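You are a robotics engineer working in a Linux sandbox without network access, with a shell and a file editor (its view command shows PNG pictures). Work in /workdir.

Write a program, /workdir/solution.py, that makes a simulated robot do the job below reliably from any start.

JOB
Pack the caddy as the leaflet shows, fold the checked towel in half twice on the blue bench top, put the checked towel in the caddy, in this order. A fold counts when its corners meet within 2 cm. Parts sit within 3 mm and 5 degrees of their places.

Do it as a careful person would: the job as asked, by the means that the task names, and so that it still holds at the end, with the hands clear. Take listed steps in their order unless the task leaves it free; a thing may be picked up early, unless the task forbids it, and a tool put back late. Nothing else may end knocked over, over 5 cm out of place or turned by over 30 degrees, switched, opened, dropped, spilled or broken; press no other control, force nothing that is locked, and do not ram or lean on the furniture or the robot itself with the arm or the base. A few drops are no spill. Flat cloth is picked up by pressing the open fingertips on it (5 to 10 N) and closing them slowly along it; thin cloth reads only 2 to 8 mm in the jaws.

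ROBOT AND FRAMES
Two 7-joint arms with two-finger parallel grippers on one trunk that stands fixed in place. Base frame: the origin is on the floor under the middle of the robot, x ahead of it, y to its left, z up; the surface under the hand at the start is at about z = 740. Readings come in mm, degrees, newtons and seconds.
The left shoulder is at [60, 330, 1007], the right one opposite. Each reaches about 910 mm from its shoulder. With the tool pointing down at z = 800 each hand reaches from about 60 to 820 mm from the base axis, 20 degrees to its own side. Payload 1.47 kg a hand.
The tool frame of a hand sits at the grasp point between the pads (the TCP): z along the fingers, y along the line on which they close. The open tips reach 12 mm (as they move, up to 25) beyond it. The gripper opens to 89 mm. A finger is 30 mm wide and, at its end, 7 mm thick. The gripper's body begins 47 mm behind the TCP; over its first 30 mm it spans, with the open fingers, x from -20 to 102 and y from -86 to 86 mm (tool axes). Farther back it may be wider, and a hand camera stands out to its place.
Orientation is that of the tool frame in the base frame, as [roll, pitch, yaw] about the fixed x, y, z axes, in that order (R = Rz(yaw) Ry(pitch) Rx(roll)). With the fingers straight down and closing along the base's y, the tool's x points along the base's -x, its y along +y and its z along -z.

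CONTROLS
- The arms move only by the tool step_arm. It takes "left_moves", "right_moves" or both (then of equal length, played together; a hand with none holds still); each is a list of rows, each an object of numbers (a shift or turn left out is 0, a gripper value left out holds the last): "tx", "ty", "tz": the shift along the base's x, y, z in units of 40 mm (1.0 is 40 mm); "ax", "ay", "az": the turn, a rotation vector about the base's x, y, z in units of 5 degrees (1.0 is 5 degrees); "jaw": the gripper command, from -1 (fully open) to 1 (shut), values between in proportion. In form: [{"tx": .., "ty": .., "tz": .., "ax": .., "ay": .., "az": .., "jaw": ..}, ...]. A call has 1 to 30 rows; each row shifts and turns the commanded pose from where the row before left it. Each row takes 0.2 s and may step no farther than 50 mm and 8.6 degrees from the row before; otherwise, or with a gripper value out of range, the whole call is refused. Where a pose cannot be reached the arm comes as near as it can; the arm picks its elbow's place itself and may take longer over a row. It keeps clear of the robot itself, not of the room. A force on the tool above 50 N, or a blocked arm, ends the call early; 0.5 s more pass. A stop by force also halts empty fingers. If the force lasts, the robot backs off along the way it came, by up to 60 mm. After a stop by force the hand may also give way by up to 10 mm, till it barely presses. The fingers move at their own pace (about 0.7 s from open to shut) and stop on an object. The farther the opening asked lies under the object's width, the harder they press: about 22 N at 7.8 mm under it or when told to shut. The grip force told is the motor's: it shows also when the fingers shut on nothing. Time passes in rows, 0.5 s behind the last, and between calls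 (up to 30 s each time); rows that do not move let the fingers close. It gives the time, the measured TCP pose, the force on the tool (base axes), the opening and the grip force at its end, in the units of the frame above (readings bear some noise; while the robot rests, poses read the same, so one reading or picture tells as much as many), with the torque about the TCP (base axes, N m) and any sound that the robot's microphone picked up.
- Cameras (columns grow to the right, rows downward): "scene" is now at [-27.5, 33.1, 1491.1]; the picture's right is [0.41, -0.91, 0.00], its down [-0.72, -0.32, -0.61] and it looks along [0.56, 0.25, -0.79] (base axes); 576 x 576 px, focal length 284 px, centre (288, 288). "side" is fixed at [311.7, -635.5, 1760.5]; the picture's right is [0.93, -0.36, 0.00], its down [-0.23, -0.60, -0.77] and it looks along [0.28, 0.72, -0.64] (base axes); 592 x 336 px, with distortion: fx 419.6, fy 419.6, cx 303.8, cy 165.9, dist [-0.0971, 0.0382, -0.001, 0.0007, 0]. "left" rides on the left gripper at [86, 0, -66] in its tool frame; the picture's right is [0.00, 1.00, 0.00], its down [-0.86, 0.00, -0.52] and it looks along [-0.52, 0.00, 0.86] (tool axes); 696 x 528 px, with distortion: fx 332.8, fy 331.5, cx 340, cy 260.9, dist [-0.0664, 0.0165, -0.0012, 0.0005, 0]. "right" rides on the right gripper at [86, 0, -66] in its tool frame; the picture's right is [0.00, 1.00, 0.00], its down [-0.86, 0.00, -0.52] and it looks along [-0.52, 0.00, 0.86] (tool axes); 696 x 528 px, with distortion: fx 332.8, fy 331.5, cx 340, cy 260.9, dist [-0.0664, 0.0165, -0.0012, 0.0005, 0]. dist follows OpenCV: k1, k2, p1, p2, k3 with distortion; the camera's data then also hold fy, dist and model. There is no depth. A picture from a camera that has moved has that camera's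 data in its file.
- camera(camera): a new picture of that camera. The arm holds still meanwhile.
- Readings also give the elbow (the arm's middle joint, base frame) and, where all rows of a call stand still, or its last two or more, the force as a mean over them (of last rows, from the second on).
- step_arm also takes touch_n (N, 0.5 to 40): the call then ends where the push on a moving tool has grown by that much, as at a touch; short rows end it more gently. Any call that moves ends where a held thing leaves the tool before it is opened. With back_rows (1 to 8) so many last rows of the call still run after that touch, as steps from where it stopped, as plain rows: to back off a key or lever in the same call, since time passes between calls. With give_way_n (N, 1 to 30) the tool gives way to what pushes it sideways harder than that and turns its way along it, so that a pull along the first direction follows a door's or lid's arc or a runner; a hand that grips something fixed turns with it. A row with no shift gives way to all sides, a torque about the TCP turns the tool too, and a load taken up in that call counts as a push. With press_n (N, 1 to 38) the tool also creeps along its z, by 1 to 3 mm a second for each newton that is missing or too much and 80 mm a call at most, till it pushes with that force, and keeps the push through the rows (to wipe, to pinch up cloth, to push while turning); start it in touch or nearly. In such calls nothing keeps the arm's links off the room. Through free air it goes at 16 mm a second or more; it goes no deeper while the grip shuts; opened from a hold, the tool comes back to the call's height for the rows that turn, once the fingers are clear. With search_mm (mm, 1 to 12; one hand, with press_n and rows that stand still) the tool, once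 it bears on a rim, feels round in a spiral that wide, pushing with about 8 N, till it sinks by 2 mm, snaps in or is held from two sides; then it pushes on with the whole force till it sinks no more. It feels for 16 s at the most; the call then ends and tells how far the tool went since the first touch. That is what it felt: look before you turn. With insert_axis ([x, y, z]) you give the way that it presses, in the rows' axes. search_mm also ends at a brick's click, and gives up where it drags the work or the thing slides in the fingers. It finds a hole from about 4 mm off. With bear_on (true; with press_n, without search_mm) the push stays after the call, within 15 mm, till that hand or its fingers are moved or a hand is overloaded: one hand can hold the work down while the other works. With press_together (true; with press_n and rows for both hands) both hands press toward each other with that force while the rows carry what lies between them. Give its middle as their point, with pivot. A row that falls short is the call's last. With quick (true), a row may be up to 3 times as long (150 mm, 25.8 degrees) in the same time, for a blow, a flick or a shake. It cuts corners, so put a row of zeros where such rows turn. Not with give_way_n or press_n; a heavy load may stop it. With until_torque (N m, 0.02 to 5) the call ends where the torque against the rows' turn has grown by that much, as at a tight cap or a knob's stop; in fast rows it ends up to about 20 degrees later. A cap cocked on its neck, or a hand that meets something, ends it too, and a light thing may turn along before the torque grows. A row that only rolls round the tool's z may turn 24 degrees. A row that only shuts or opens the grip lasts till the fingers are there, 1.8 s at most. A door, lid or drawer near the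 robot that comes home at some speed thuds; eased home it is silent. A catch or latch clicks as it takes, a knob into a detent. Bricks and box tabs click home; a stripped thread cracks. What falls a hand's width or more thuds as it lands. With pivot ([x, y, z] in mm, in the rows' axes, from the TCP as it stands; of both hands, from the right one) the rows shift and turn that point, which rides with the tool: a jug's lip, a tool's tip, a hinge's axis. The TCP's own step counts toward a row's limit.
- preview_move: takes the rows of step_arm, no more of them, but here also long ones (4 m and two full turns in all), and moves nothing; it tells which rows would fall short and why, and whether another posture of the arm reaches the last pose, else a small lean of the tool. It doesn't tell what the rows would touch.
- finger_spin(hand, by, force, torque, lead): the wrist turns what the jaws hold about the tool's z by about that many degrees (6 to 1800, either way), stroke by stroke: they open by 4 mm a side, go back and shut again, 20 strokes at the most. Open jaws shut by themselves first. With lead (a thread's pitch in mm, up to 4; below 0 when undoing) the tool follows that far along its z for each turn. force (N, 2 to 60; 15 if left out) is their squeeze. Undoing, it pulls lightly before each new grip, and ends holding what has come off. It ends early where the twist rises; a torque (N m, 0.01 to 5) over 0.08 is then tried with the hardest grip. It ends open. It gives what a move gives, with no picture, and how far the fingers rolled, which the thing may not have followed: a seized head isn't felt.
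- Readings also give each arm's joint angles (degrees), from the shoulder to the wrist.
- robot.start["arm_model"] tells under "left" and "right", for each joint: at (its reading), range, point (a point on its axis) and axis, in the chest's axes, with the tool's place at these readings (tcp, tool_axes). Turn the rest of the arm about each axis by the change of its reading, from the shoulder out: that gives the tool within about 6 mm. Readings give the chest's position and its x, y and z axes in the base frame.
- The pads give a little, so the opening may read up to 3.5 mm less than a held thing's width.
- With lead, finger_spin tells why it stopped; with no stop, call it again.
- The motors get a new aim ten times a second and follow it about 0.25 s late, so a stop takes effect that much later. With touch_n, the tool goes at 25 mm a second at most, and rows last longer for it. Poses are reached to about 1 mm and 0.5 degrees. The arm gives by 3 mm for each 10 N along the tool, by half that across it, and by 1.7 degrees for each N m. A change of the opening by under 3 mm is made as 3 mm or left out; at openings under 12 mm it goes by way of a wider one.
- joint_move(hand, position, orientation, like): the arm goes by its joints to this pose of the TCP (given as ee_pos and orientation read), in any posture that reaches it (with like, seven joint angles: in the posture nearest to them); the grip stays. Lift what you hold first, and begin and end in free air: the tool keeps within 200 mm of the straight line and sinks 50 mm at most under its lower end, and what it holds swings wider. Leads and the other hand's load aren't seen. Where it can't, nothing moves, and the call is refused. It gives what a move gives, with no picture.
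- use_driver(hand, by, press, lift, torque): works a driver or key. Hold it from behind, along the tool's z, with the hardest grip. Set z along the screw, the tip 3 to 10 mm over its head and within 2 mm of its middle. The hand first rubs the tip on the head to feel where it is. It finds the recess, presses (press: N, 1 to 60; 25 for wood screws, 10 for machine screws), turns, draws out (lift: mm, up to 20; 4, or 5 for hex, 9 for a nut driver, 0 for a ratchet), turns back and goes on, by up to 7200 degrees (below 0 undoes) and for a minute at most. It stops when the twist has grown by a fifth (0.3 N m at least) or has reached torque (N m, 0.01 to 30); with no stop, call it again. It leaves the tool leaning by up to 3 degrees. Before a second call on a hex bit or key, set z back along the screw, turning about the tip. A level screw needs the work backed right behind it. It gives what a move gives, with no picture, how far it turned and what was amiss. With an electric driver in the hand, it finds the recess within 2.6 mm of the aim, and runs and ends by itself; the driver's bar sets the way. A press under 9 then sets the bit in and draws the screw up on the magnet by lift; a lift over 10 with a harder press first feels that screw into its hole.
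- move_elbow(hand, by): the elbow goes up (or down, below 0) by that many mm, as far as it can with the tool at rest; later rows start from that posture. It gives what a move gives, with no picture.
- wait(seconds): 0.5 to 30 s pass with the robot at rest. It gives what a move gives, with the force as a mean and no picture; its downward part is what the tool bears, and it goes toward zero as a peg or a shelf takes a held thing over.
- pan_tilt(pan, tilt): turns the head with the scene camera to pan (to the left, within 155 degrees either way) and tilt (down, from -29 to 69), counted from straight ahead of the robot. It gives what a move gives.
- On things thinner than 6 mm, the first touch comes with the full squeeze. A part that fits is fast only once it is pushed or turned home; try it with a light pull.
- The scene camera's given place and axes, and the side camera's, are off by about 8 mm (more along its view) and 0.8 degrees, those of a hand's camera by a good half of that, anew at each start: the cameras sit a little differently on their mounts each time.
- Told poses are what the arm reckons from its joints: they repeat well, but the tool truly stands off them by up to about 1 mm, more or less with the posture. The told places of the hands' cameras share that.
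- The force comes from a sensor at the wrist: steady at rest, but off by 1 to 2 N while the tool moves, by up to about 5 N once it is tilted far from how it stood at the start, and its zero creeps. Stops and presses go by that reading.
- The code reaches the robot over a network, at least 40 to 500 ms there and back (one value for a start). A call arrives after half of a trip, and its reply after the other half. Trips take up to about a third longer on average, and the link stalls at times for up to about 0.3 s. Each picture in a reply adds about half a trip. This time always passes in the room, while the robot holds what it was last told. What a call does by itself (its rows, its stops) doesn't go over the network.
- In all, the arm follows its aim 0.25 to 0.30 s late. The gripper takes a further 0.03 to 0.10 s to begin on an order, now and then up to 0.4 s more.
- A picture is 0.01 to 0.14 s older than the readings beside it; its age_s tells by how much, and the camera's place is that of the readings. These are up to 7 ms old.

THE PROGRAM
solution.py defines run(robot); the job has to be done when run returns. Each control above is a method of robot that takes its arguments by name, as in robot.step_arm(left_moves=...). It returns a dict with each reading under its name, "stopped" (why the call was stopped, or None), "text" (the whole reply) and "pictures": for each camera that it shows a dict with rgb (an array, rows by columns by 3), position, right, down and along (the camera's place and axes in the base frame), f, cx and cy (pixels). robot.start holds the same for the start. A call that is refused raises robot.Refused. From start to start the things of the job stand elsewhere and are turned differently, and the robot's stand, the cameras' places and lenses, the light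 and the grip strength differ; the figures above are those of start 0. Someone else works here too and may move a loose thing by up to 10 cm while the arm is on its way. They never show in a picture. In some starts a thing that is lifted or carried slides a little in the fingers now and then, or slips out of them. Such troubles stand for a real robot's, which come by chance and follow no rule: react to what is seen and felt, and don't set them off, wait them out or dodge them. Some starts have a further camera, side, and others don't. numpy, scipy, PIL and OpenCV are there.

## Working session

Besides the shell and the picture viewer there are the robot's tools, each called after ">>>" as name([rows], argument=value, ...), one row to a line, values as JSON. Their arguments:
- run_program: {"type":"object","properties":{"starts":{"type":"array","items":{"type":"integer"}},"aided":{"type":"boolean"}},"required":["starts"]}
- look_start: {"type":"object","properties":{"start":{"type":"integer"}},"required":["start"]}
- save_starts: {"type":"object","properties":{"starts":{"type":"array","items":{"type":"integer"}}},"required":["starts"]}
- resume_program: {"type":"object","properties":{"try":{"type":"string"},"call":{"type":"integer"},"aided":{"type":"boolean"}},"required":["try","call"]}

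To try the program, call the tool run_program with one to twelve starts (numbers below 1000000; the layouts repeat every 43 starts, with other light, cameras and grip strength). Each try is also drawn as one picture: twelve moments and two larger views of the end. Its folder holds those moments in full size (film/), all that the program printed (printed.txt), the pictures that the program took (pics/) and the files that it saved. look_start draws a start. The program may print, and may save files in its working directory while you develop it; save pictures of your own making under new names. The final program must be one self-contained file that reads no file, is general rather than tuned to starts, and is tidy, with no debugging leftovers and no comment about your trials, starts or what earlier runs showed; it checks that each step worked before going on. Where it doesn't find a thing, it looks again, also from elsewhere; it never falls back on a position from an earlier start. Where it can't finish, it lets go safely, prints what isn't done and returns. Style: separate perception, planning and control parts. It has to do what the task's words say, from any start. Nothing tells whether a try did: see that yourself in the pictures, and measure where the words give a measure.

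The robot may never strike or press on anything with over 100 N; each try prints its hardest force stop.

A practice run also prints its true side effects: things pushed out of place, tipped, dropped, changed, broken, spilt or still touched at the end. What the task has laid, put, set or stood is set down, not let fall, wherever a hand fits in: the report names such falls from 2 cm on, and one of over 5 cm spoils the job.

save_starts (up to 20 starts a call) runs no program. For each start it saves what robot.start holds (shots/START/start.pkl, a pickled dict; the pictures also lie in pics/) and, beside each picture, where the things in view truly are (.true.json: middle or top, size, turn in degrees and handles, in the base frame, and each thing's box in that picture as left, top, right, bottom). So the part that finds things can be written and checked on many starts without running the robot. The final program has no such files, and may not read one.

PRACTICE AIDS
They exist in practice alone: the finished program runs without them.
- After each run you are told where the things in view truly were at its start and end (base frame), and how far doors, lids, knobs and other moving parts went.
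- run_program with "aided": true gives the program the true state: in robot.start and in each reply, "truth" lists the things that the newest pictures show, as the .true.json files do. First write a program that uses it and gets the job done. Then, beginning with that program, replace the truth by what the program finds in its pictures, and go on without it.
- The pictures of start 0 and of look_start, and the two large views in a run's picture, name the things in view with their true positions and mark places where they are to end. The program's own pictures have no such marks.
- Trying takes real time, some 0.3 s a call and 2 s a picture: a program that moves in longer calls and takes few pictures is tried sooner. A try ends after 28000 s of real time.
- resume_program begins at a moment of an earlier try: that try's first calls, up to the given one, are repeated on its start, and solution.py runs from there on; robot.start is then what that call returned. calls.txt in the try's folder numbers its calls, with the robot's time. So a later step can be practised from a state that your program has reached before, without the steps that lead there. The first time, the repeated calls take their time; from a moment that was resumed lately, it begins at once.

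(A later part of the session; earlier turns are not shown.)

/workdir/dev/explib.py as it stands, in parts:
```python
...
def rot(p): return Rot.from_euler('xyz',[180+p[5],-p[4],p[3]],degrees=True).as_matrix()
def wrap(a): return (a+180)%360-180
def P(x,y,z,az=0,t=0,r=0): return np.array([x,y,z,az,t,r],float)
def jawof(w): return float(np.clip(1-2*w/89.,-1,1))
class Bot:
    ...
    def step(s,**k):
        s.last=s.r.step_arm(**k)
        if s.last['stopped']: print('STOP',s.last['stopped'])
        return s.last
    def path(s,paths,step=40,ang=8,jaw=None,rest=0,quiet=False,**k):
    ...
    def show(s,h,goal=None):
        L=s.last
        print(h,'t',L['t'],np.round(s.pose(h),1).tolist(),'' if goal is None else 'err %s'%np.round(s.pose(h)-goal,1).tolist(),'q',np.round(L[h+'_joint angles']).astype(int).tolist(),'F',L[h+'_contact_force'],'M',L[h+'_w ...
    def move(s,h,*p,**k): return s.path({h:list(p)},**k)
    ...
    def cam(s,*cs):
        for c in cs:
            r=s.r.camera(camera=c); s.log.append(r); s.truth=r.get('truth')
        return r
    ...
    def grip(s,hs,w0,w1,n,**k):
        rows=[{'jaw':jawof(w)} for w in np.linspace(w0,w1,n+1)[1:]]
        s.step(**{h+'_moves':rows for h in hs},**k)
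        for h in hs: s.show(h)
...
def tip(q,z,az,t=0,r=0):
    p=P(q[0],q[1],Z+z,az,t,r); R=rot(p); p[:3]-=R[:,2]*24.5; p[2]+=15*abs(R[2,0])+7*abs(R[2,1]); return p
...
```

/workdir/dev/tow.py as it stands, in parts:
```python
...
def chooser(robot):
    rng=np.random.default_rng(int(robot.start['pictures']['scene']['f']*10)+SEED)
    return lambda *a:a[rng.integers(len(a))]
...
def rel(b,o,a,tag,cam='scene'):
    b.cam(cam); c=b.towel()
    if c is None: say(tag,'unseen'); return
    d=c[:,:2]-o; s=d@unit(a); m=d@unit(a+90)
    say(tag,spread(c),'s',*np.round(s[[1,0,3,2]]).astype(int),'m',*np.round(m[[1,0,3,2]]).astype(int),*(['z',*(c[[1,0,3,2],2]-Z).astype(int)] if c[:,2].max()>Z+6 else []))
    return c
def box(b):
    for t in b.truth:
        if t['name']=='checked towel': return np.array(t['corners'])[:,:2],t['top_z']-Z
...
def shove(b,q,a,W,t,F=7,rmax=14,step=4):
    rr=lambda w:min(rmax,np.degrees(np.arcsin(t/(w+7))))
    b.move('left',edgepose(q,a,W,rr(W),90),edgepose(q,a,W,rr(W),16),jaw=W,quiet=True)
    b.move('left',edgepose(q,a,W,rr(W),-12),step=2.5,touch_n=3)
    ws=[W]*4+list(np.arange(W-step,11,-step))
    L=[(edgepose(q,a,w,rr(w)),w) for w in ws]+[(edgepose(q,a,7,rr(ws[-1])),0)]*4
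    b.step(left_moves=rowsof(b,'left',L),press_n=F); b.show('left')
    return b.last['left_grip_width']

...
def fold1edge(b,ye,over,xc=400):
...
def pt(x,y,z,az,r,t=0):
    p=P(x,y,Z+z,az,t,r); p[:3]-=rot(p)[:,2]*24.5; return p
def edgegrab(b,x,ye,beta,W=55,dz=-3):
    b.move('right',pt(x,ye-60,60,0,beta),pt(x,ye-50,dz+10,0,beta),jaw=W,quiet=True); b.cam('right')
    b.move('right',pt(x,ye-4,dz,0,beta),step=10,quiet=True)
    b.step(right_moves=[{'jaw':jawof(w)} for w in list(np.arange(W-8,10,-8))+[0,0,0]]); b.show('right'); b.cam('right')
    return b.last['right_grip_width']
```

```bash
cd /workdir; cat >> dev/tow.py <<'EOF'
def held(V,off,th,flip=0,back=0,depth=0):
    # V: tips xyz + az,tilt,roll of a virtual gripper; returns TCP pose
    RV=rot(V); R=RV@Rot.from_euler('z',180*flip,degrees=True).as_matrix()
    x=R[:,0].copy(); R=R@Rot.from_euler('y',-th,degrees=True).as_matrix()
    p=V[:3]+x*off+RV[:,2]*(depth-15*np.sin(np.radians(th)))-R[:,2]*(24.5+back)
    e=Rot.from_matrix(R).as_euler('xyz',degrees=True); az=V[3]+180*flip
    return np.array([*p,az+wrap(e[2]-az),-e[1],wrap(e[0]-180)])
def edges(b):
    for t in b.truth:
        if t['name']=='blue bench top': return t['top'][0]-405,t['top'][1]-540
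EOF
cat > dev/exp_t7.py <<'EOF'
def run(robot):
    b=Bot(robot); ch=chooser(robot); xe,ye=edges(b)
    over=ch(19,23); beta=ch(50,62); end=ch(0,-12); H=ch(70,110); zr=ch(8,18)
    c=fold1edge(b,ye,over,xe+170); over=ye-c[:2,1].mean()
    x=c[0,0]-69; w=edgegrab(b,x,ye,beta,dz=0); say('over,beta,end,H,zr',over,beta,end,H,zr,'w',w)
    y0=ye-4; y1=c[2:,1].mean()-(over-4)-6; x1=c[2:,0].mean()-69
    o=np.array([x1,c[2:,1].mean()])
    L=[pt(x+(x1-x)*(1-np.cos(t))/2,y0+(y1-y0)*(1-np.cos(t))/2,H*np.sin(t)+zr*t/np.pi,0,beta+(end-beta)*t/np.pi) for t in np.linspace(0,np.pi,25)[1:]]
    b.path({'left':[P(330,ye+520,Z+260,-60,0)]},quiet=True)
    b.move('right',*L,step=25); rel(b,o,90,' held')
    b.grip(['right'],0,30,2)
    b.move('right',pt(x1,y1+35,12,0,end/2),pt(x1,y1+20,100,0,0),step=15,quiet=True)
    b.move('right',P(x1-30,y1-80,Z+160,0,20),jaw=89,quiet=True)
    rel(b,o,90,' end','right')
    over=ch(18,23); beta=ch(45,58); roll=ch(0,-30)
    B,tz=box(b); e=np.sort(B[:,1])[:2].mean(); q=np.array([B[:,0].mean(),e+80])
    b.move('right',tip(q,60,0),tip(q,14,0),jaw=60,quiet=True); b.move('right',tip(q,-12,0),step=2.5,touch_n=2,quiet=True)
    D=ye-over-e; n=int(abs(D)/10)+1
    b.step(right_moves=[{'tx':0.}]*3+[{'ty':D/n/40}]*n+[{'tx':0.}]*2,press_n=5); q[1]+=D
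    b.move('right',tip(q,100,0),P(q[0]-30,q[1],Z+160,0,20),quiet=True); b.cam('right')
    B,tz=box(b); x=B[:,0].mean(); over=ye-np.sort(B[:,1])[:2].mean()
    V=P(x,ye-4,Z+2,0,0,beta); RH=lambda V,**k:held(V,22,30,**k); LH=lambda V,**k:held(V,22,12,1,**k)
    b.move('right',RH(P(x,ye-70,Z+70,0,0,beta)),RH(P(x,ye-50,Z+12,0,0,beta)),jaw=55,quiet=True)
    b.move('right',RH(V),step=10,quiet=True)
    b.step(right_moves=[{'jaw':jawof(w)} for w in list(np.arange(47,10,-8))+[0,0,0]]); b.show('right'); say(' carry over,beta,roll',over,beta,roll,'w',b.last['right_grip_width'])
    V=P(400,30,Z+210,-90)
    b.move('right',RH(P(x,ye+20,Z+90,0,0,beta/2)),RH(P(x,ye+100,Z+200,0)),RH(V),step=20)
    b.move('left',LH(V,back=70)+P(0,120,0),LH(V,back=70)+P(0,15,0),jaw=45)
    b.move('left',LH(V,depth=4),step=12); rel(b,V[:2],0,' air')
    b.step(left_moves=[{'jaw':jawof(w)} for w in list(np.arange(37,10,-8))+[0,0,0]]); b.show('left'); say(' left w',b.last['left_grip_width'])
    b.grip(['right'],0,40,3); b.move('right',RH(V,back=60)+P(0,-15,0),step=15); b.move('right',P(300,-350,1100,0))
    rel(b,V[:2],0,' air')
    x=xe+200; y=ye+170
    def LV(d,z,r=0): return LH(P(x,y+d,Z+z,-180,0,-r))
    b.move('left',LV(0,200),rest=3)
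    b.move('left',*[LV(d,z,roll*k) for d,z,k in [(0,165,0),(40,150,.2),(80,128,.4),(120,95,.7),(155,45,1),(175,10,1)]],step=20)
    b.grip(['left'],0,30,2)
    b.move('left',LV(200,20,roll),LV(200,110,0),P(x-30,y+90,Z+160,0,20),step=20,quiet=True)
    rel(b,np.array([x,y+175]),-90,' end','left')
SEED=2
EOF
cat dev/explib.py dev/tow.py dev/exp_t7.py > solution.py
```

```text
(no output)
```

>>> run_program(starts=[32,75,118,31,74,117], aided=true)

```text
start 32: the program ran to its end; ended at 136 s after 47 calls; force stops 0; side effects: none; picture: runs/017_start32/film.png
truly, at the start (base frame, mm): wooden caddy middle [380.0, 702.0, 861.0], turned -22.0 degrees; oil bottle middle [625.0, 80.0, 890.0], turned 173.0 degrees; tape roll middle [709.0, 301.0, 844.0], turned 7.0 degrees; round capacitor middle [646.0, 16.0, 869.0], turned 117.0 degrees; pocket torch middle [640.0, 397.0, 890.0], turned 171.0 degrees; grease tin middle [534.0, 437.0, 858.0], turned 67.0 degrees; solder tube middle [670.0, -43.0, 872.0], turned -71.0 degrees; copper wire reel middle [723.0, 394.0, 860.0], turned 61.0 degrees; fuse tube middle [615.0, -51.0, 862.0], turned 70.0 degrees; checked towel middle [342.0, 250.0, 836.0], its own corners [[211.0, 65.0, 836.0], [489.0, 80.0, 836.0], [465.0, 434.0, 836.0], [196.0, 422.0, 836.0]], 100% lying open; blue bench top top [585.0, 445.0, 835.0], turned -90.0 degrees; caddy top [359.0, 649.0, 843.0], turned -22.0 degrees; caddy leaflet middle [743.0, 725.0, 968.0], turned -106.0 degrees; open fan base middle [540.0, -440.0, 775.0], turned -90.0 degrees
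truly, at the end (base frame, mm): wooden caddy middle [380.0, 702.0, 861.0], turned -22.0 degrees; oil bottle middle [625.0, 80.0, 890.0], turned 173.0 degrees; tape roll middle [709.0, 301.0, 844.0], turned 7.0 degrees; round capacitor middle [646.0, 16.0, 869.0], turned 117.0 degrees; pocket torch middle [640.0, 397.0, 890.0], turned 171.0 degrees; grease tin middle [534.0, 437.0, 858.0], turned 67.0 degrees; solder tube middle [670.0, -43.0, 872.0], turned -71.0 degrees; copper wire reel middle [723.0, 394.0, 860.0], turned 61.0 degrees; fuse tube middle [615.0, -51.0, 862.0], turned 70.0 degrees; checked towel middle [382.0, 175.0, 839.0], its own corners [[319.0, 86.0, 838.0], [318.0, 87.0, 836.0], [322.0, 93.0, 837.0], [332.0, 127.0, 836.0]], 26% lying open; blue bench top top [585.0, 445.0, 835.0], turned -90.0 degrees; caddy top [359.0, 649.0, 843.0], turned -22.0 degrees; run capacitor middle [481.0, -228.0, 749.0], turned -82.0 degrees; open fan base middle [540.0, -440.0, 775.0], turned -90.0 degrees
w [2.9, 2.9] gaps [-3. -1. -7.] [ 0. -1. -2.] c0 [ 399. -115.  830.]
over,beta,end,H,zr 19.5 62 -12 70 8 w 2.9
 held 32 s 2 -6 0 0 m -68 -65 -69 -69 z 21 32 1 3
 end 9 s 6 7 0 0 m -71 -69 -69 -69
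 carry over,beta,roll 15.5 45 0 w 4.9
 air 30 s -13 -11 -24 -13 m -88 -91 -65 -84 z 51 59 51 52
 left w 4.0
 air 16 s -11 -7 -23 -18 m -43 -45 -42 -45 z 33 39 39 33
 end 43 s 163 164 123 157 m -62 -61 -48 -58

start 75: the program ran to its end; ended at 138 s after 47 calls; force stops 0; side effects: none; picture: runs/017_start75/film.png
truly, at the start (base frame, mm): wooden caddy middle [380.0, 702.0, 861.0], turned -22.0 degrees; oil bottle middle [625.0, 80.0, 890.0], turned 173.0 degrees; tape roll middle [709.0, 301.0, 844.0], turned 7.0 degrees; round capacitor middle [646.0, 16.0, 869.0], turned 117.0 degrees; pocket torch middle [640.0, 397.0, 890.0], turned 171.0 degrees; grease tin middle [534.0, 437.0, 858.0], turned 67.0 degrees; solder tube middle [670.0, -43.0, 872.0], turned -71.0 degrees; copper wire reel middle [723.0, 394.0, 860.0], turned 61.0 degrees; fuse tube middle [615.0, -51.0, 862.0], turned 70.0 degrees; checked towel middle [342.0, 250.0, 836.0], its own corners [[211.0, 65.0, 836.0], [489.0, 80.0, 836.0], [465.0, 434.0, 836.0], [196.0, 422.0, 836.0]], 100% lying open; blue bench top top [585.0, 445.0, 835.0], turned -90.0 degrees; caddy top [359.0, 649.0, 843.0], turned -22.0 degrees; run capacitor middle [481.0, -228.0, 749.0], turned -82.0 degrees; speed switch middle [560.0, -233.0, 750.0], turned -96.0 degrees
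truly, at the end (base frame, mm): wooden caddy middle [380.0, 702.0, 861.0], turned -22.0 degrees; oil bottle middle [625.0, 80.0, 890.0], turned 173.0 degrees; tape roll middle [709.0, 301.0, 844.0], turned 7.0 degrees; round capacitor middle [646.0, 16.0, 869.0], turned 117.0 degrees; pocket torch middle [640.0, 397.0, 890.0], turned 171.0 degrees; grease tin middle [534.0, 437.0, 858.0], turned 67.0 degrees; solder tube middle [670.0, -43.0, 872.0], turned -71.0 degrees; copper wire reel middle [723.0, 394.0, 860.0], turned 61.0 degrees; fuse tube middle [615.0, -51.0, 862.0], turned 70.0 degrees; checked towel middle [381.0, 178.0, 841.0], its own corners [[326.0, 79.0, 840.0], [337.0, 75.0, 836.0], [341.0, 83.0, 836.0], [347.0, 98.0, 836.0]], 26% lying open; blue bench top top [585.0, 445.0, 835.0], turned -90.0 degrees; caddy top [359.0, 649.0, 843.0], turned -22.0 degrees; run capacitor middle [481.0, -228.0, 749.0], turned -82.0 degrees; open fan base middle [540.0, -440.0, 775.0], turned -90.0 degrees
w [2.9, 2.9] gaps [-3. -1. -7.] [-1.  0. -2.] c0 [ 400. -116.  830.]
over,beta,end,H,zr 20.5 50 -12 70 18 w 2.4
 held 30 s 0 -10 0 0 m -66 -64 -70 -70 z 22 29 1 3
 end 6 s 5 0 0 0 m -68 -66 -70 -70
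 carry over,beta,roll 16.0 45 -30 w 8.4
 air 45 s 12 23 2 8 m -78 -101 -66 -74 z 45 68 49 44
 left w 4.8
 air 32 s 9 21 -1 5 m -45 -59 -37 -40 z 28 40 34 27
 end 29 s 175 171 152 167 m -43 -54 -33 -39

start 118: the program ran to its end; ended at 129 s after 47 calls; force stops 0; side effects: none; picture: runs/017_start118/film.png
truly, at the start (base frame, mm): wooden caddy middle [380.0, 702.0, 861.0], turned -22.0 degrees; oil bottle middle [625.0, 80.0, 890.0], turned 173.0 degrees; tape roll middle [709.0, 301.0, 844.0], turned 7.0 degrees; round capacitor middle [646.0, 16.0, 869.0], turned 117.0 degrees; pocket torch middle [640.0, 397.0, 890.0], turned 171.0 degrees; grease tin middle [534.0, 437.0, 858.0], turned 67.0 degrees; solder tube middle [670.0, -43.0, 872.0], turned -71.0 degrees; copper wire reel middle [723.0, 394.0, 860.0], turned 61.0 degrees; fuse tube middle [615.0, -51.0, 862.0], turned 70.0 degrees; checked towel middle [342.0, 250.0, 836.0], its own corners [[211.0, 65.0, 836.0], [489.0, 80.0, 836.0], [465.0, 434.0, 836.0], [196.0, 422.0, 836.0]], 100% lying open; blue bench top top [585.0, 445.0, 835.0], turned -90.0 degrees; caddy top [359.0, 649.0, 843.0], turned -22.0 degrees; caddy leaflet middle [743.0, 725.0, 968.0], turned -106.0 degrees
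truly, at the end (base frame, mm): wooden caddy middle [380.0, 702.0, 861.0], turned -22.0 degrees; oil bottle middle [625.0, 80.0, 890.0], turned 173.0 degrees; tape roll middle [709.0, 301.0, 844.0], turned 7.0 degrees; round capacitor middle [646.0, 16.0, 869.0], turned 117.0 degrees; pocket torch middle [640.0, 397.0, 890.0], turned 171.0 degrees; grease tin middle [534.0, 437.0, 858.0], turned 67.0 degrees; solder tube middle [670.0, -43.0, 872.0], turned -71.0 degrees; copper wire reel middle [723.0, 394.0, 860.0], turned 61.0 degrees; fuse tube middle [615.0, -51.0, 862.0], turned 70.0 degrees; checked towel middle [378.0, 181.0, 839.0], its own corners [[309.0, 94.0, 836.0], [328.0, 82.0, 837.0], [327.0, 85.0, 836.0], [314.0, 112.0, 836.0]], 27% lying open; blue bench top top [585.0, 445.0, 835.0], turned -90.0 degrees; caddy top [359.0, 649.0, 843.0], turned -22.0 degrees; run capacitor middle [481.0, -228.0, 749.0], turned -82.0 degrees; open fan base middle [540.0, -440.0, 775.0], turned -90.0 degrees
w [2.6, 2.6] gaps [-4. -2. -7.] [-3. -1. -2.] c0 [ 398. -121.  829.]
over,beta,end,H,zr 25.0 50 -12 110 8 w 3.2
 held 31 s 0 -10 -2 -2 m -66 -62 -68 -70 z 20 30 1 3
 end 7 s 3 1 -2 -2 m -70 -66 -68 -72
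 carry over,beta,roll 19.5 58 0 w 4.5
 air 10 s -1 3 -7 -3 m -84 -83 -83 -86 z 51 56 59 53
 left w 6.1
 air 17 s 14 18 7 12 m -57 -67 -57 -55 z 36 47 44 36
 end 33 s 168 156 138 165 m -52 -71 -66 -53

start 31: the program ran to its end; ended at 132 s after 47 calls; force stops 0; side effects: none; picture: runs/017_start31/film.png
truly, at the start (base frame, mm): wooden caddy middle [477.0, 626.0, 861.0], turned -169.0 degrees; oil bottle middle [629.0, -99.0, 890.0], turned 72.0 degrees; tape roll middle [630.0, 109.0, 844.0], turned -89.0 degrees; round capacitor middle [792.0, 205.0, 869.0], turned -20.0 degrees; pocket torch middle [601.0, 386.0, 890.0], turned 90.0 degrees; grease tin middle [687.0, 359.0, 858.0], turned 103.0 degrees; solder tube middle [700.0, 156.0, 872.0], turned 108.0 degrees; copper wire reel middle [594.0, 283.0, 860.0], turned -52.0 degrees; fuse tube middle [756.0, 296.0, 862.0], turned 9.0 degrees; checked towel middle [403.0, 225.0, 836.0], its own corners [[254.0, 54.0, 836.0], [533.0, 41.0, 836.0], [544.0, 395.0, 836.0], [275.0, 410.0, 836.0]], 100% lying open; blue bench top top [635.0, 395.0, 835.0], turned -90.0 degrees; caddy top [466.0, 683.0, 843.0], turned -169.0 degrees
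truly, at the end (base frame, mm): wooden caddy middle [477.0, 626.0, 861.0], turned -169.0 degrees; oil bottle middle [629.0, -99.0, 890.0], turned 72.0 degrees; tape roll middle [630.0, 109.0, 844.0], turned -89.0 degrees; round capacitor middle [792.0, 205.0, 869.0], turned -20.0 degrees; pocket torch middle [601.0, 386.0, 890.0], turned 90.0 degrees; grease tin middle [687.0, 359.0, 858.0], turned 103.0 degrees; solder tube middle [700.0, 156.0, 872.0], turned 108.0 degrees; copper wire reel middle [594.0, 283.0, 860.0], turned -52.0 degrees; fuse tube middle [756.0, 296.0, 862.0], turned 9.0 degrees; checked towel middle [429.0, 104.0, 853.0], its own corners [[406.0, 57.0, 841.0], [411.0, 44.0, 836.0], [377.0, 45.0, 836.0], [406.0, 56.0, 838.0]], 24% lying open; blue bench top top [635.0, 395.0, 835.0], turned -90.0 degrees; caddy top [466.0, 683.0, 843.0], turned -169.0 degrees; run capacitor middle [531.0, -278.0, 749.0], turned -82.0 degrees
w [2.9, 2.9] gaps [-1. -1. -8.] [ 0.  0. -2.] c0 [ 446. -170.  829.]
over,beta,end,H,zr 24.5 50 -12 110 8 w 3.2
 held 37 s -4 -20 -1 -2 m -66 -64 -69 -70 z 20 32 1 3
 end 6 s 0 -4 -1 -1 m -70 -69 -70 -70
 carry over,beta,roll 21.0 45 0 w 10.7
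 air 86 s 6 -6 -9 -14 m -11 -71 -78 -42 z 1 61 51 1
 left w 1.7
 air 60 s 1 -33 -35 -15 m -5 -31 -31 -40 z 1 43 38 1
 end 34 s 156 143 144 155 m -19 -24 -24 -53

start 74: the program ran to its end; ended at 136 s after 47 calls; force stops 0; side effects: none; picture: runs/017_start74/film.png
truly, at the start (base frame, mm): wooden caddy middle [477.0, 626.0, 861.0], turned -169.0 degrees; oil bottle middle [629.0, -99.0, 890.0], turned 72.0 degrees; tape roll middle [630.0, 109.0, 844.0], turned -89.0 degrees; round capacitor middle [792.0, 204.0, 869.0], turned -20.0 degrees; pocket torch middle [601.0, 386.0, 890.0], turned 90.0 degrees; grease tin middle [687.0, 359.0, 858.0], turned 103.0 degrees; solder tube middle [700.0, 156.0, 872.0], turned 108.0 degrees; copper wire reel middle [594.0, 283.0, 860.0], turned -52.0 degrees; fuse tube middle [756.0, 296.0, 862.0], turned 9.0 degrees; checked towel middle [403.0, 225.0, 836.0], its own corners [[254.0, 54.0, 836.0], [533.0, 41.0, 836.0], [544.0, 395.0, 836.0], [275.0, 410.0, 836.0]], 100% lying open; blue bench top top [635.0, 395.0, 835.0], turned -90.0 degrees; caddy top [466.0, 683.0, 843.0], turned -169.0 degrees
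truly, at the end (base frame, mm): wooden caddy middle [477.0, 626.0, 861.0], turned -169.0 degrees; oil bottle middle [629.0, -99.0, 890.0], turned 72.0 degrees; tape roll middle [630.0, 109.0, 844.0], turned -89.0 degrees; round capacitor middle [792.0, 204.0, 869.0], turned -20.0 degrees; pocket torch middle [601.0, 386.0, 890.0], turned 90.0 degrees; grease tin middle [687.0, 359.0, 858.0], turned 103.0 degrees; solder tube middle [700.0, 156.0, 872.0], turned 108.0 degrees; copper wire reel middle [594.0, 283.0, 860.0], turned -52.0 degrees; fuse tube middle [756.0, 296.0, 862.0], turned 9.0 degrees; checked towel middle [428.0, 141.0, 839.0], its own corners [[360.0, 48.0, 837.0], [363.0, 47.0, 836.0], [365.0, 58.0, 836.0], [369.0, 70.0, 836.0]], 26% lying open; blue bench top top [635.0, 395.0, 835.0], turned -90.0 degrees; caddy top [466.0, 683.0, 843.0], turned -169.0 degrees; run capacitor middle [530.0, -278.0, 749.0], turned -82.0 degrees
w [6.5, 2.5] gaps [-4. -1. -7.] [ 0. -1. -2.] c0 [ 448. -166.  830.]
over,beta,end,H,zr 20.5 62 0 110 8 w 3.1
 held 34 s 2 -8 0 1 m -69 -65 -69 -69 z 25 34 1 3
 end 11 s 17 18 8 9 m -73 -70 -68 -68
 carry over,beta,roll 23.5 45 0 w 6.5
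 air 26 s 3 8 -3 1 m -77 -86 -64 -74 z 52 62 54 52
 left w 5.9
 air 29 s 17 22 9 14 m -67 -77 -52 -60 z 48 57 49 46
 end 24 s 153 152 130 142 m -67 -70 -61 -65

start 117: the program ran to its end; ended at 149 s after 47 calls; force stops 0; side effects: none; picture: runs/017_start117/film.png
truly, at the start (base frame, mm): wooden caddy middle [477.0, 626.0, 861.0], turned -169.0 degrees; oil bottle middle [629.0, -99.0, 890.0], turned 72.0 degrees; tape roll middle [630.0, 109.0, 844.0], turned -89.0 degrees; round capacitor middle [792.0, 204.0, 869.0], turned -20.0 degrees; pocket torch middle [601.0, 386.0, 890.0], turned 90.0 degrees; grease tin middle [687.0, 359.0, 858.0], turned 103.0 degrees; solder tube middle [700.0, 156.0, 872.0], turned 108.0 degrees; copper wire reel middle [594.0, 283.0, 860.0], turned -52.0 degrees; fuse tube middle [756.0, 296.0, 862.0], turned 9.0 degrees; checked towel middle [403.0, 225.0, 836.0], its own corners [[254.0, 54.0, 836.0], [533.0, 41.0, 836.0], [544.0, 395.0, 836.0], [275.0, 410.0, 836.0]], 100% lying open; blue bench top top [635.0, 395.0, 835.0], turned -90.0 degrees; caddy top [466.0, 683.0, 843.0], turned -169.0 degrees
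truly, at the end (base frame, mm): wooden caddy middle [477.0, 626.0, 861.0], turned -169.0 degrees; oil bottle middle [629.0, -99.0, 890.0], turned 72.0 degrees; tape roll middle [630.0, 109.0, 844.0], turned -89.0 degrees; round capacitor middle [792.0, 204.0, 869.0], turned -20.0 degrees; pocket torch middle [601.0, 386.0, 890.0], turned 90.0 degrees; grease tin middle [687.0, 359.0, 858.0], turned 103.0 degrees; solder tube middle [700.0, 156.0, 872.0], turned 108.0 degrees; copper wire reel middle [594.0, 283.0, 860.0], turned -52.0 degrees; fuse tube middle [756.0, 296.0, 862.0], turned 9.0 degrees; checked towel middle [434.0, 128.0, 841.0], its own corners [[371.0, 34.0, 839.0], [373.0, 33.0, 838.0], [375.0, 38.0, 836.0], [390.0, 58.0, 836.0]], 26% lying open; blue bench top top [635.0, 395.0, 835.0], turned -90.0 degrees; caddy top [466.0, 683.0, 843.0], turned -169.0 degrees; run capacitor middle [530.0, -278.0, 749.0], turned -82.0 degrees
w [2.8, 2.8] gaps [-3. -1. -8.] [ 0. -1. -2.] c0 [ 443. -172.  827.]
over,beta,end,H,zr 26.5 50 -12 70 18 w 4.8
 held 39 s -4 -18 0 1 m -67 -65 -68 -68 z 28 36 1 3
 end 6 s 5 1 0 1 m -71 -68 -69 -69
 carry over,beta,roll 16.0 45 -30 w 7.6
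 air 26 s 12 26 3 9 m -74 -77 -68 -73 z 45 56 49 45
 left w 4.3
 air 29 s 19 30 4 15 m -49 -52 -39 -47 z 35 42 39 33
 end 31 s 167 166 142 162 m -57 -59 -40 -55
```

```bash
cd /workdir; ls; ls dev runs; wc -l dev/*.py; cat dev/explib.py
```

```text
dev
pics
runs
shots
solution.py
start0
view
dev:
ba0.py
common.py
draw0.py
exp_t2.py
exp_t3.py
exp_t4.py
exp_t5.py
exp_t6.py
exp_t7.py
explib.py
keys.py
lastpics.py
m0.npy
multi.py
tow.py

runs:
004_start0
005_start0
006_start42
008_start119
008_start162
008_start205
008_start248
008_start291
008_start33
008_start334
008_start76
009_start119
009_start162
009_start205
009_start248
009_start33
009_start76
010_start13
010_start142
010_start56
010_start99
011_start13
011_start142
011_start185
011_start228
011_start56
011_start99
012_start13
012_start142
012_start185
012_start228
012_start271
012_start314
012_start357
012_start400
012_start56
012_start99
013_start13
014_start13
015_start13
015_start142
015_start185
015_start228
015_start56
015_start99
016_start118
016_start161
016_start32
016_start75
017_start117
017_start118
017_start31
017_start32
017_start74
017_start75
   42 dev/ba0.py
   33 dev/common.py
   25 dev/draw0.py
   55 dev/exp_t2.py
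   29 dev/exp_t3.py
   19 dev/exp_t4.py
   25 dev/exp_t5.py
   27 dev/exp_t6.py
   40 dev/exp_t7.py
   76 dev/explib.py
    1 dev/keys.py
   14 dev/lastpics.py
   12 dev/multi.py
  110 dev/tow.py
  508 total
import numpy as np, time, pickle
from scipy.spatial.transform import Rotation as Rot
SH={'left':np.array([60.,330.]),'right':np.array([60.,-330.])}
def rot(p): return Rot.from_euler('xyz',[180+p[5],-p[4],p[3]],degrees=True).as_matrix()
def wrap(a): return (a+180)%360-180
def P(x,y,z,az=0,t=0,r=0): return np.array([x,y,z,az,t,r],float)
def jawof(w): return float(np.clip(1-2*w/89.,-1,1))
class Bot:
    def __init__(s,robot):
        s.az={}; s.r=robot; s.last=robot.start; s.log=[]; s.truth=robot.start.get('truth')
        if 'left_ee_pos' not in s.last: s.last=robot.wait(seconds=.5)
    def pose(s,h):
        p=s.last[h+'_ee_pos']; o=s.last[h+'_orientation']
        d=np.array(p[:2])-SH[h]; rad=np.degrees(np.arctan2(d[1],d[0]))
        rad=s.az.get(h,rad)
        return np.array([*p,rad+wrap(o[2]-rad),-o[1],wrap(o[0]-180)])
    def step(s,**k):
        s.last=s.r.step_arm(**k)
        if s.last['stopped']: print('STOP',s.last['stopped'])
        return s.last
    def path(s,paths,step=40,ang=8,jaw=None,rest=0,quiet=False,**k):
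        rows={h:[] for h in paths}; azs={h:[] for h in paths}; cur={h:s.pose(h) for h in paths}
        for i in range(len(next(iter(paths.values())))):
            n=1
            for h in paths:
                d=paths[h][i]-cur[h]; n=max(n,int(np.ceil(np.linalg.norm(d[:3])/step)),int(np.ceil(np.linalg.norm(d[3:])/ang)))
            for h in paths:
                a=cur[h]
                for j in range(1,n+1):
                    b=cur[h]+(paths[h][i]-cur[h])*j/n
                    w=Rot.from_matrix(rot(b)@rot(a).T).as_rotvec(degrees=True)
                    r=dict(zip(['tx','ty','tz','ax','ay','az'],map(float,np.r_[(b-a)[:3]/40,w/5])))
                    if jaw is not None: r['jaw']=jawof(jaw)
                    rows[h].append(r); azs[h].append(b[3]); a=b
                cur[h]=paths[h][i]
        for h in rows: rows[h]+=[{'tx':0.}]*rest
        N=len(next(iter(rows.values())))
        for i in range(0,N,30):
            s.step(**{h+'_moves':rows[h][i:i+30] for h in rows},**k)
            for h in rows: s.az[h]=azs[h][min(i+29,len(azs[h])-1)]
            if s.last['stopped']: break
        if not quiet:
            for h in paths: s.show(h,paths[h][-1])
        return s.last
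    def show(s,h,goal=None):
        L=s.last
        print(h,'t',L['t'],np.round(s.pose(h),1).tolist(),'' if goal is None else 'err %s'%np.round(s.pose(h)-goal,1).tolist(),'q',np.round(L[h+'_joint angles']).astype(int).tolist(),'F',L[h+'_contact_force'],'M',L[h+'_wrist_torque'],'w',L[h+'_grip_width'],L[h+'_gripper_force'])
    def move(s,h,*p,**k): return s.path({h:list(p)},**k)
    def home(s,h,p):
        d=p[:2]-SH[h]; a=np.degrees(np.arctan2(d[1],d[0]))*(-1 if h=='left' else 1)
        s.last=s.r.joint_move(hand=h,position=list(map(float,p[:3])),orientation=[180+p[5],-p[4],p[3]],like=[a,-10,0,110,0,70,0]); s.az[h]=p[3]; s.show(h,p)
    def cam(s,*cs):
        for c in cs:
            r=s.r.camera(camera=c); s.log.append(r); s.truth=r.get('truth')
        return r
    def towel(s):
        for t in s.truth or []:
            if t['name']=='checked towel': print('TOWEL',t.get('own_corners'),t.get('top_z'),t.get('lies_open')); return np.array(t['own_corners'])
    def dump(s,name='log.pkl'): pickle.dump(s.log,open(name,'wb'))
    def grip(s,hs,w0,w1,n,**k):
        rows=[{'jaw':jawof(w)} for w in np.linspace(w0,w1,n+1)[1:]]
        s.step(**{h+'_moves':rows for h in hs},**k)
        for h in hs: s.show(h)
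_f=open('log.txt','w'); say=print
def print(*a): say(*a,file=_f,flush=True)
Z=835
def tip(q,z,az,t=0,r=0):
    p=P(q[0],q[1],Z+z,az,t,r); R=rot(p); p[:3]-=R[:,2]*24.5; p[2]+=15*abs(R[2,0])+7*abs(R[2,1]); return p
def pinch(b,G,A,W,F=7,step=5,T=None):
    T=T or {h:0 for h in G}
    b.path({h:[tip(G[h],100,A[h],T[h]),tip(G[h],14,A[h],T[h])] for h in G},jaw=W,quiet=True)
    for h in G: b.move(h,tip(G[h],-16,A[h],T[h]),step=2.5,touch_n=3,quiet=True)
    ws=[W]*3+list(np.arange(W-step,13,-step))+[0]*4
    b.step(**{h+'_moves':[{'jaw':jawof(w)} for w in ws] for h in G},press_n=F)
    for h in G: b.show(h)
    return [b.last[h+'_grip_width'] for h in G]
```

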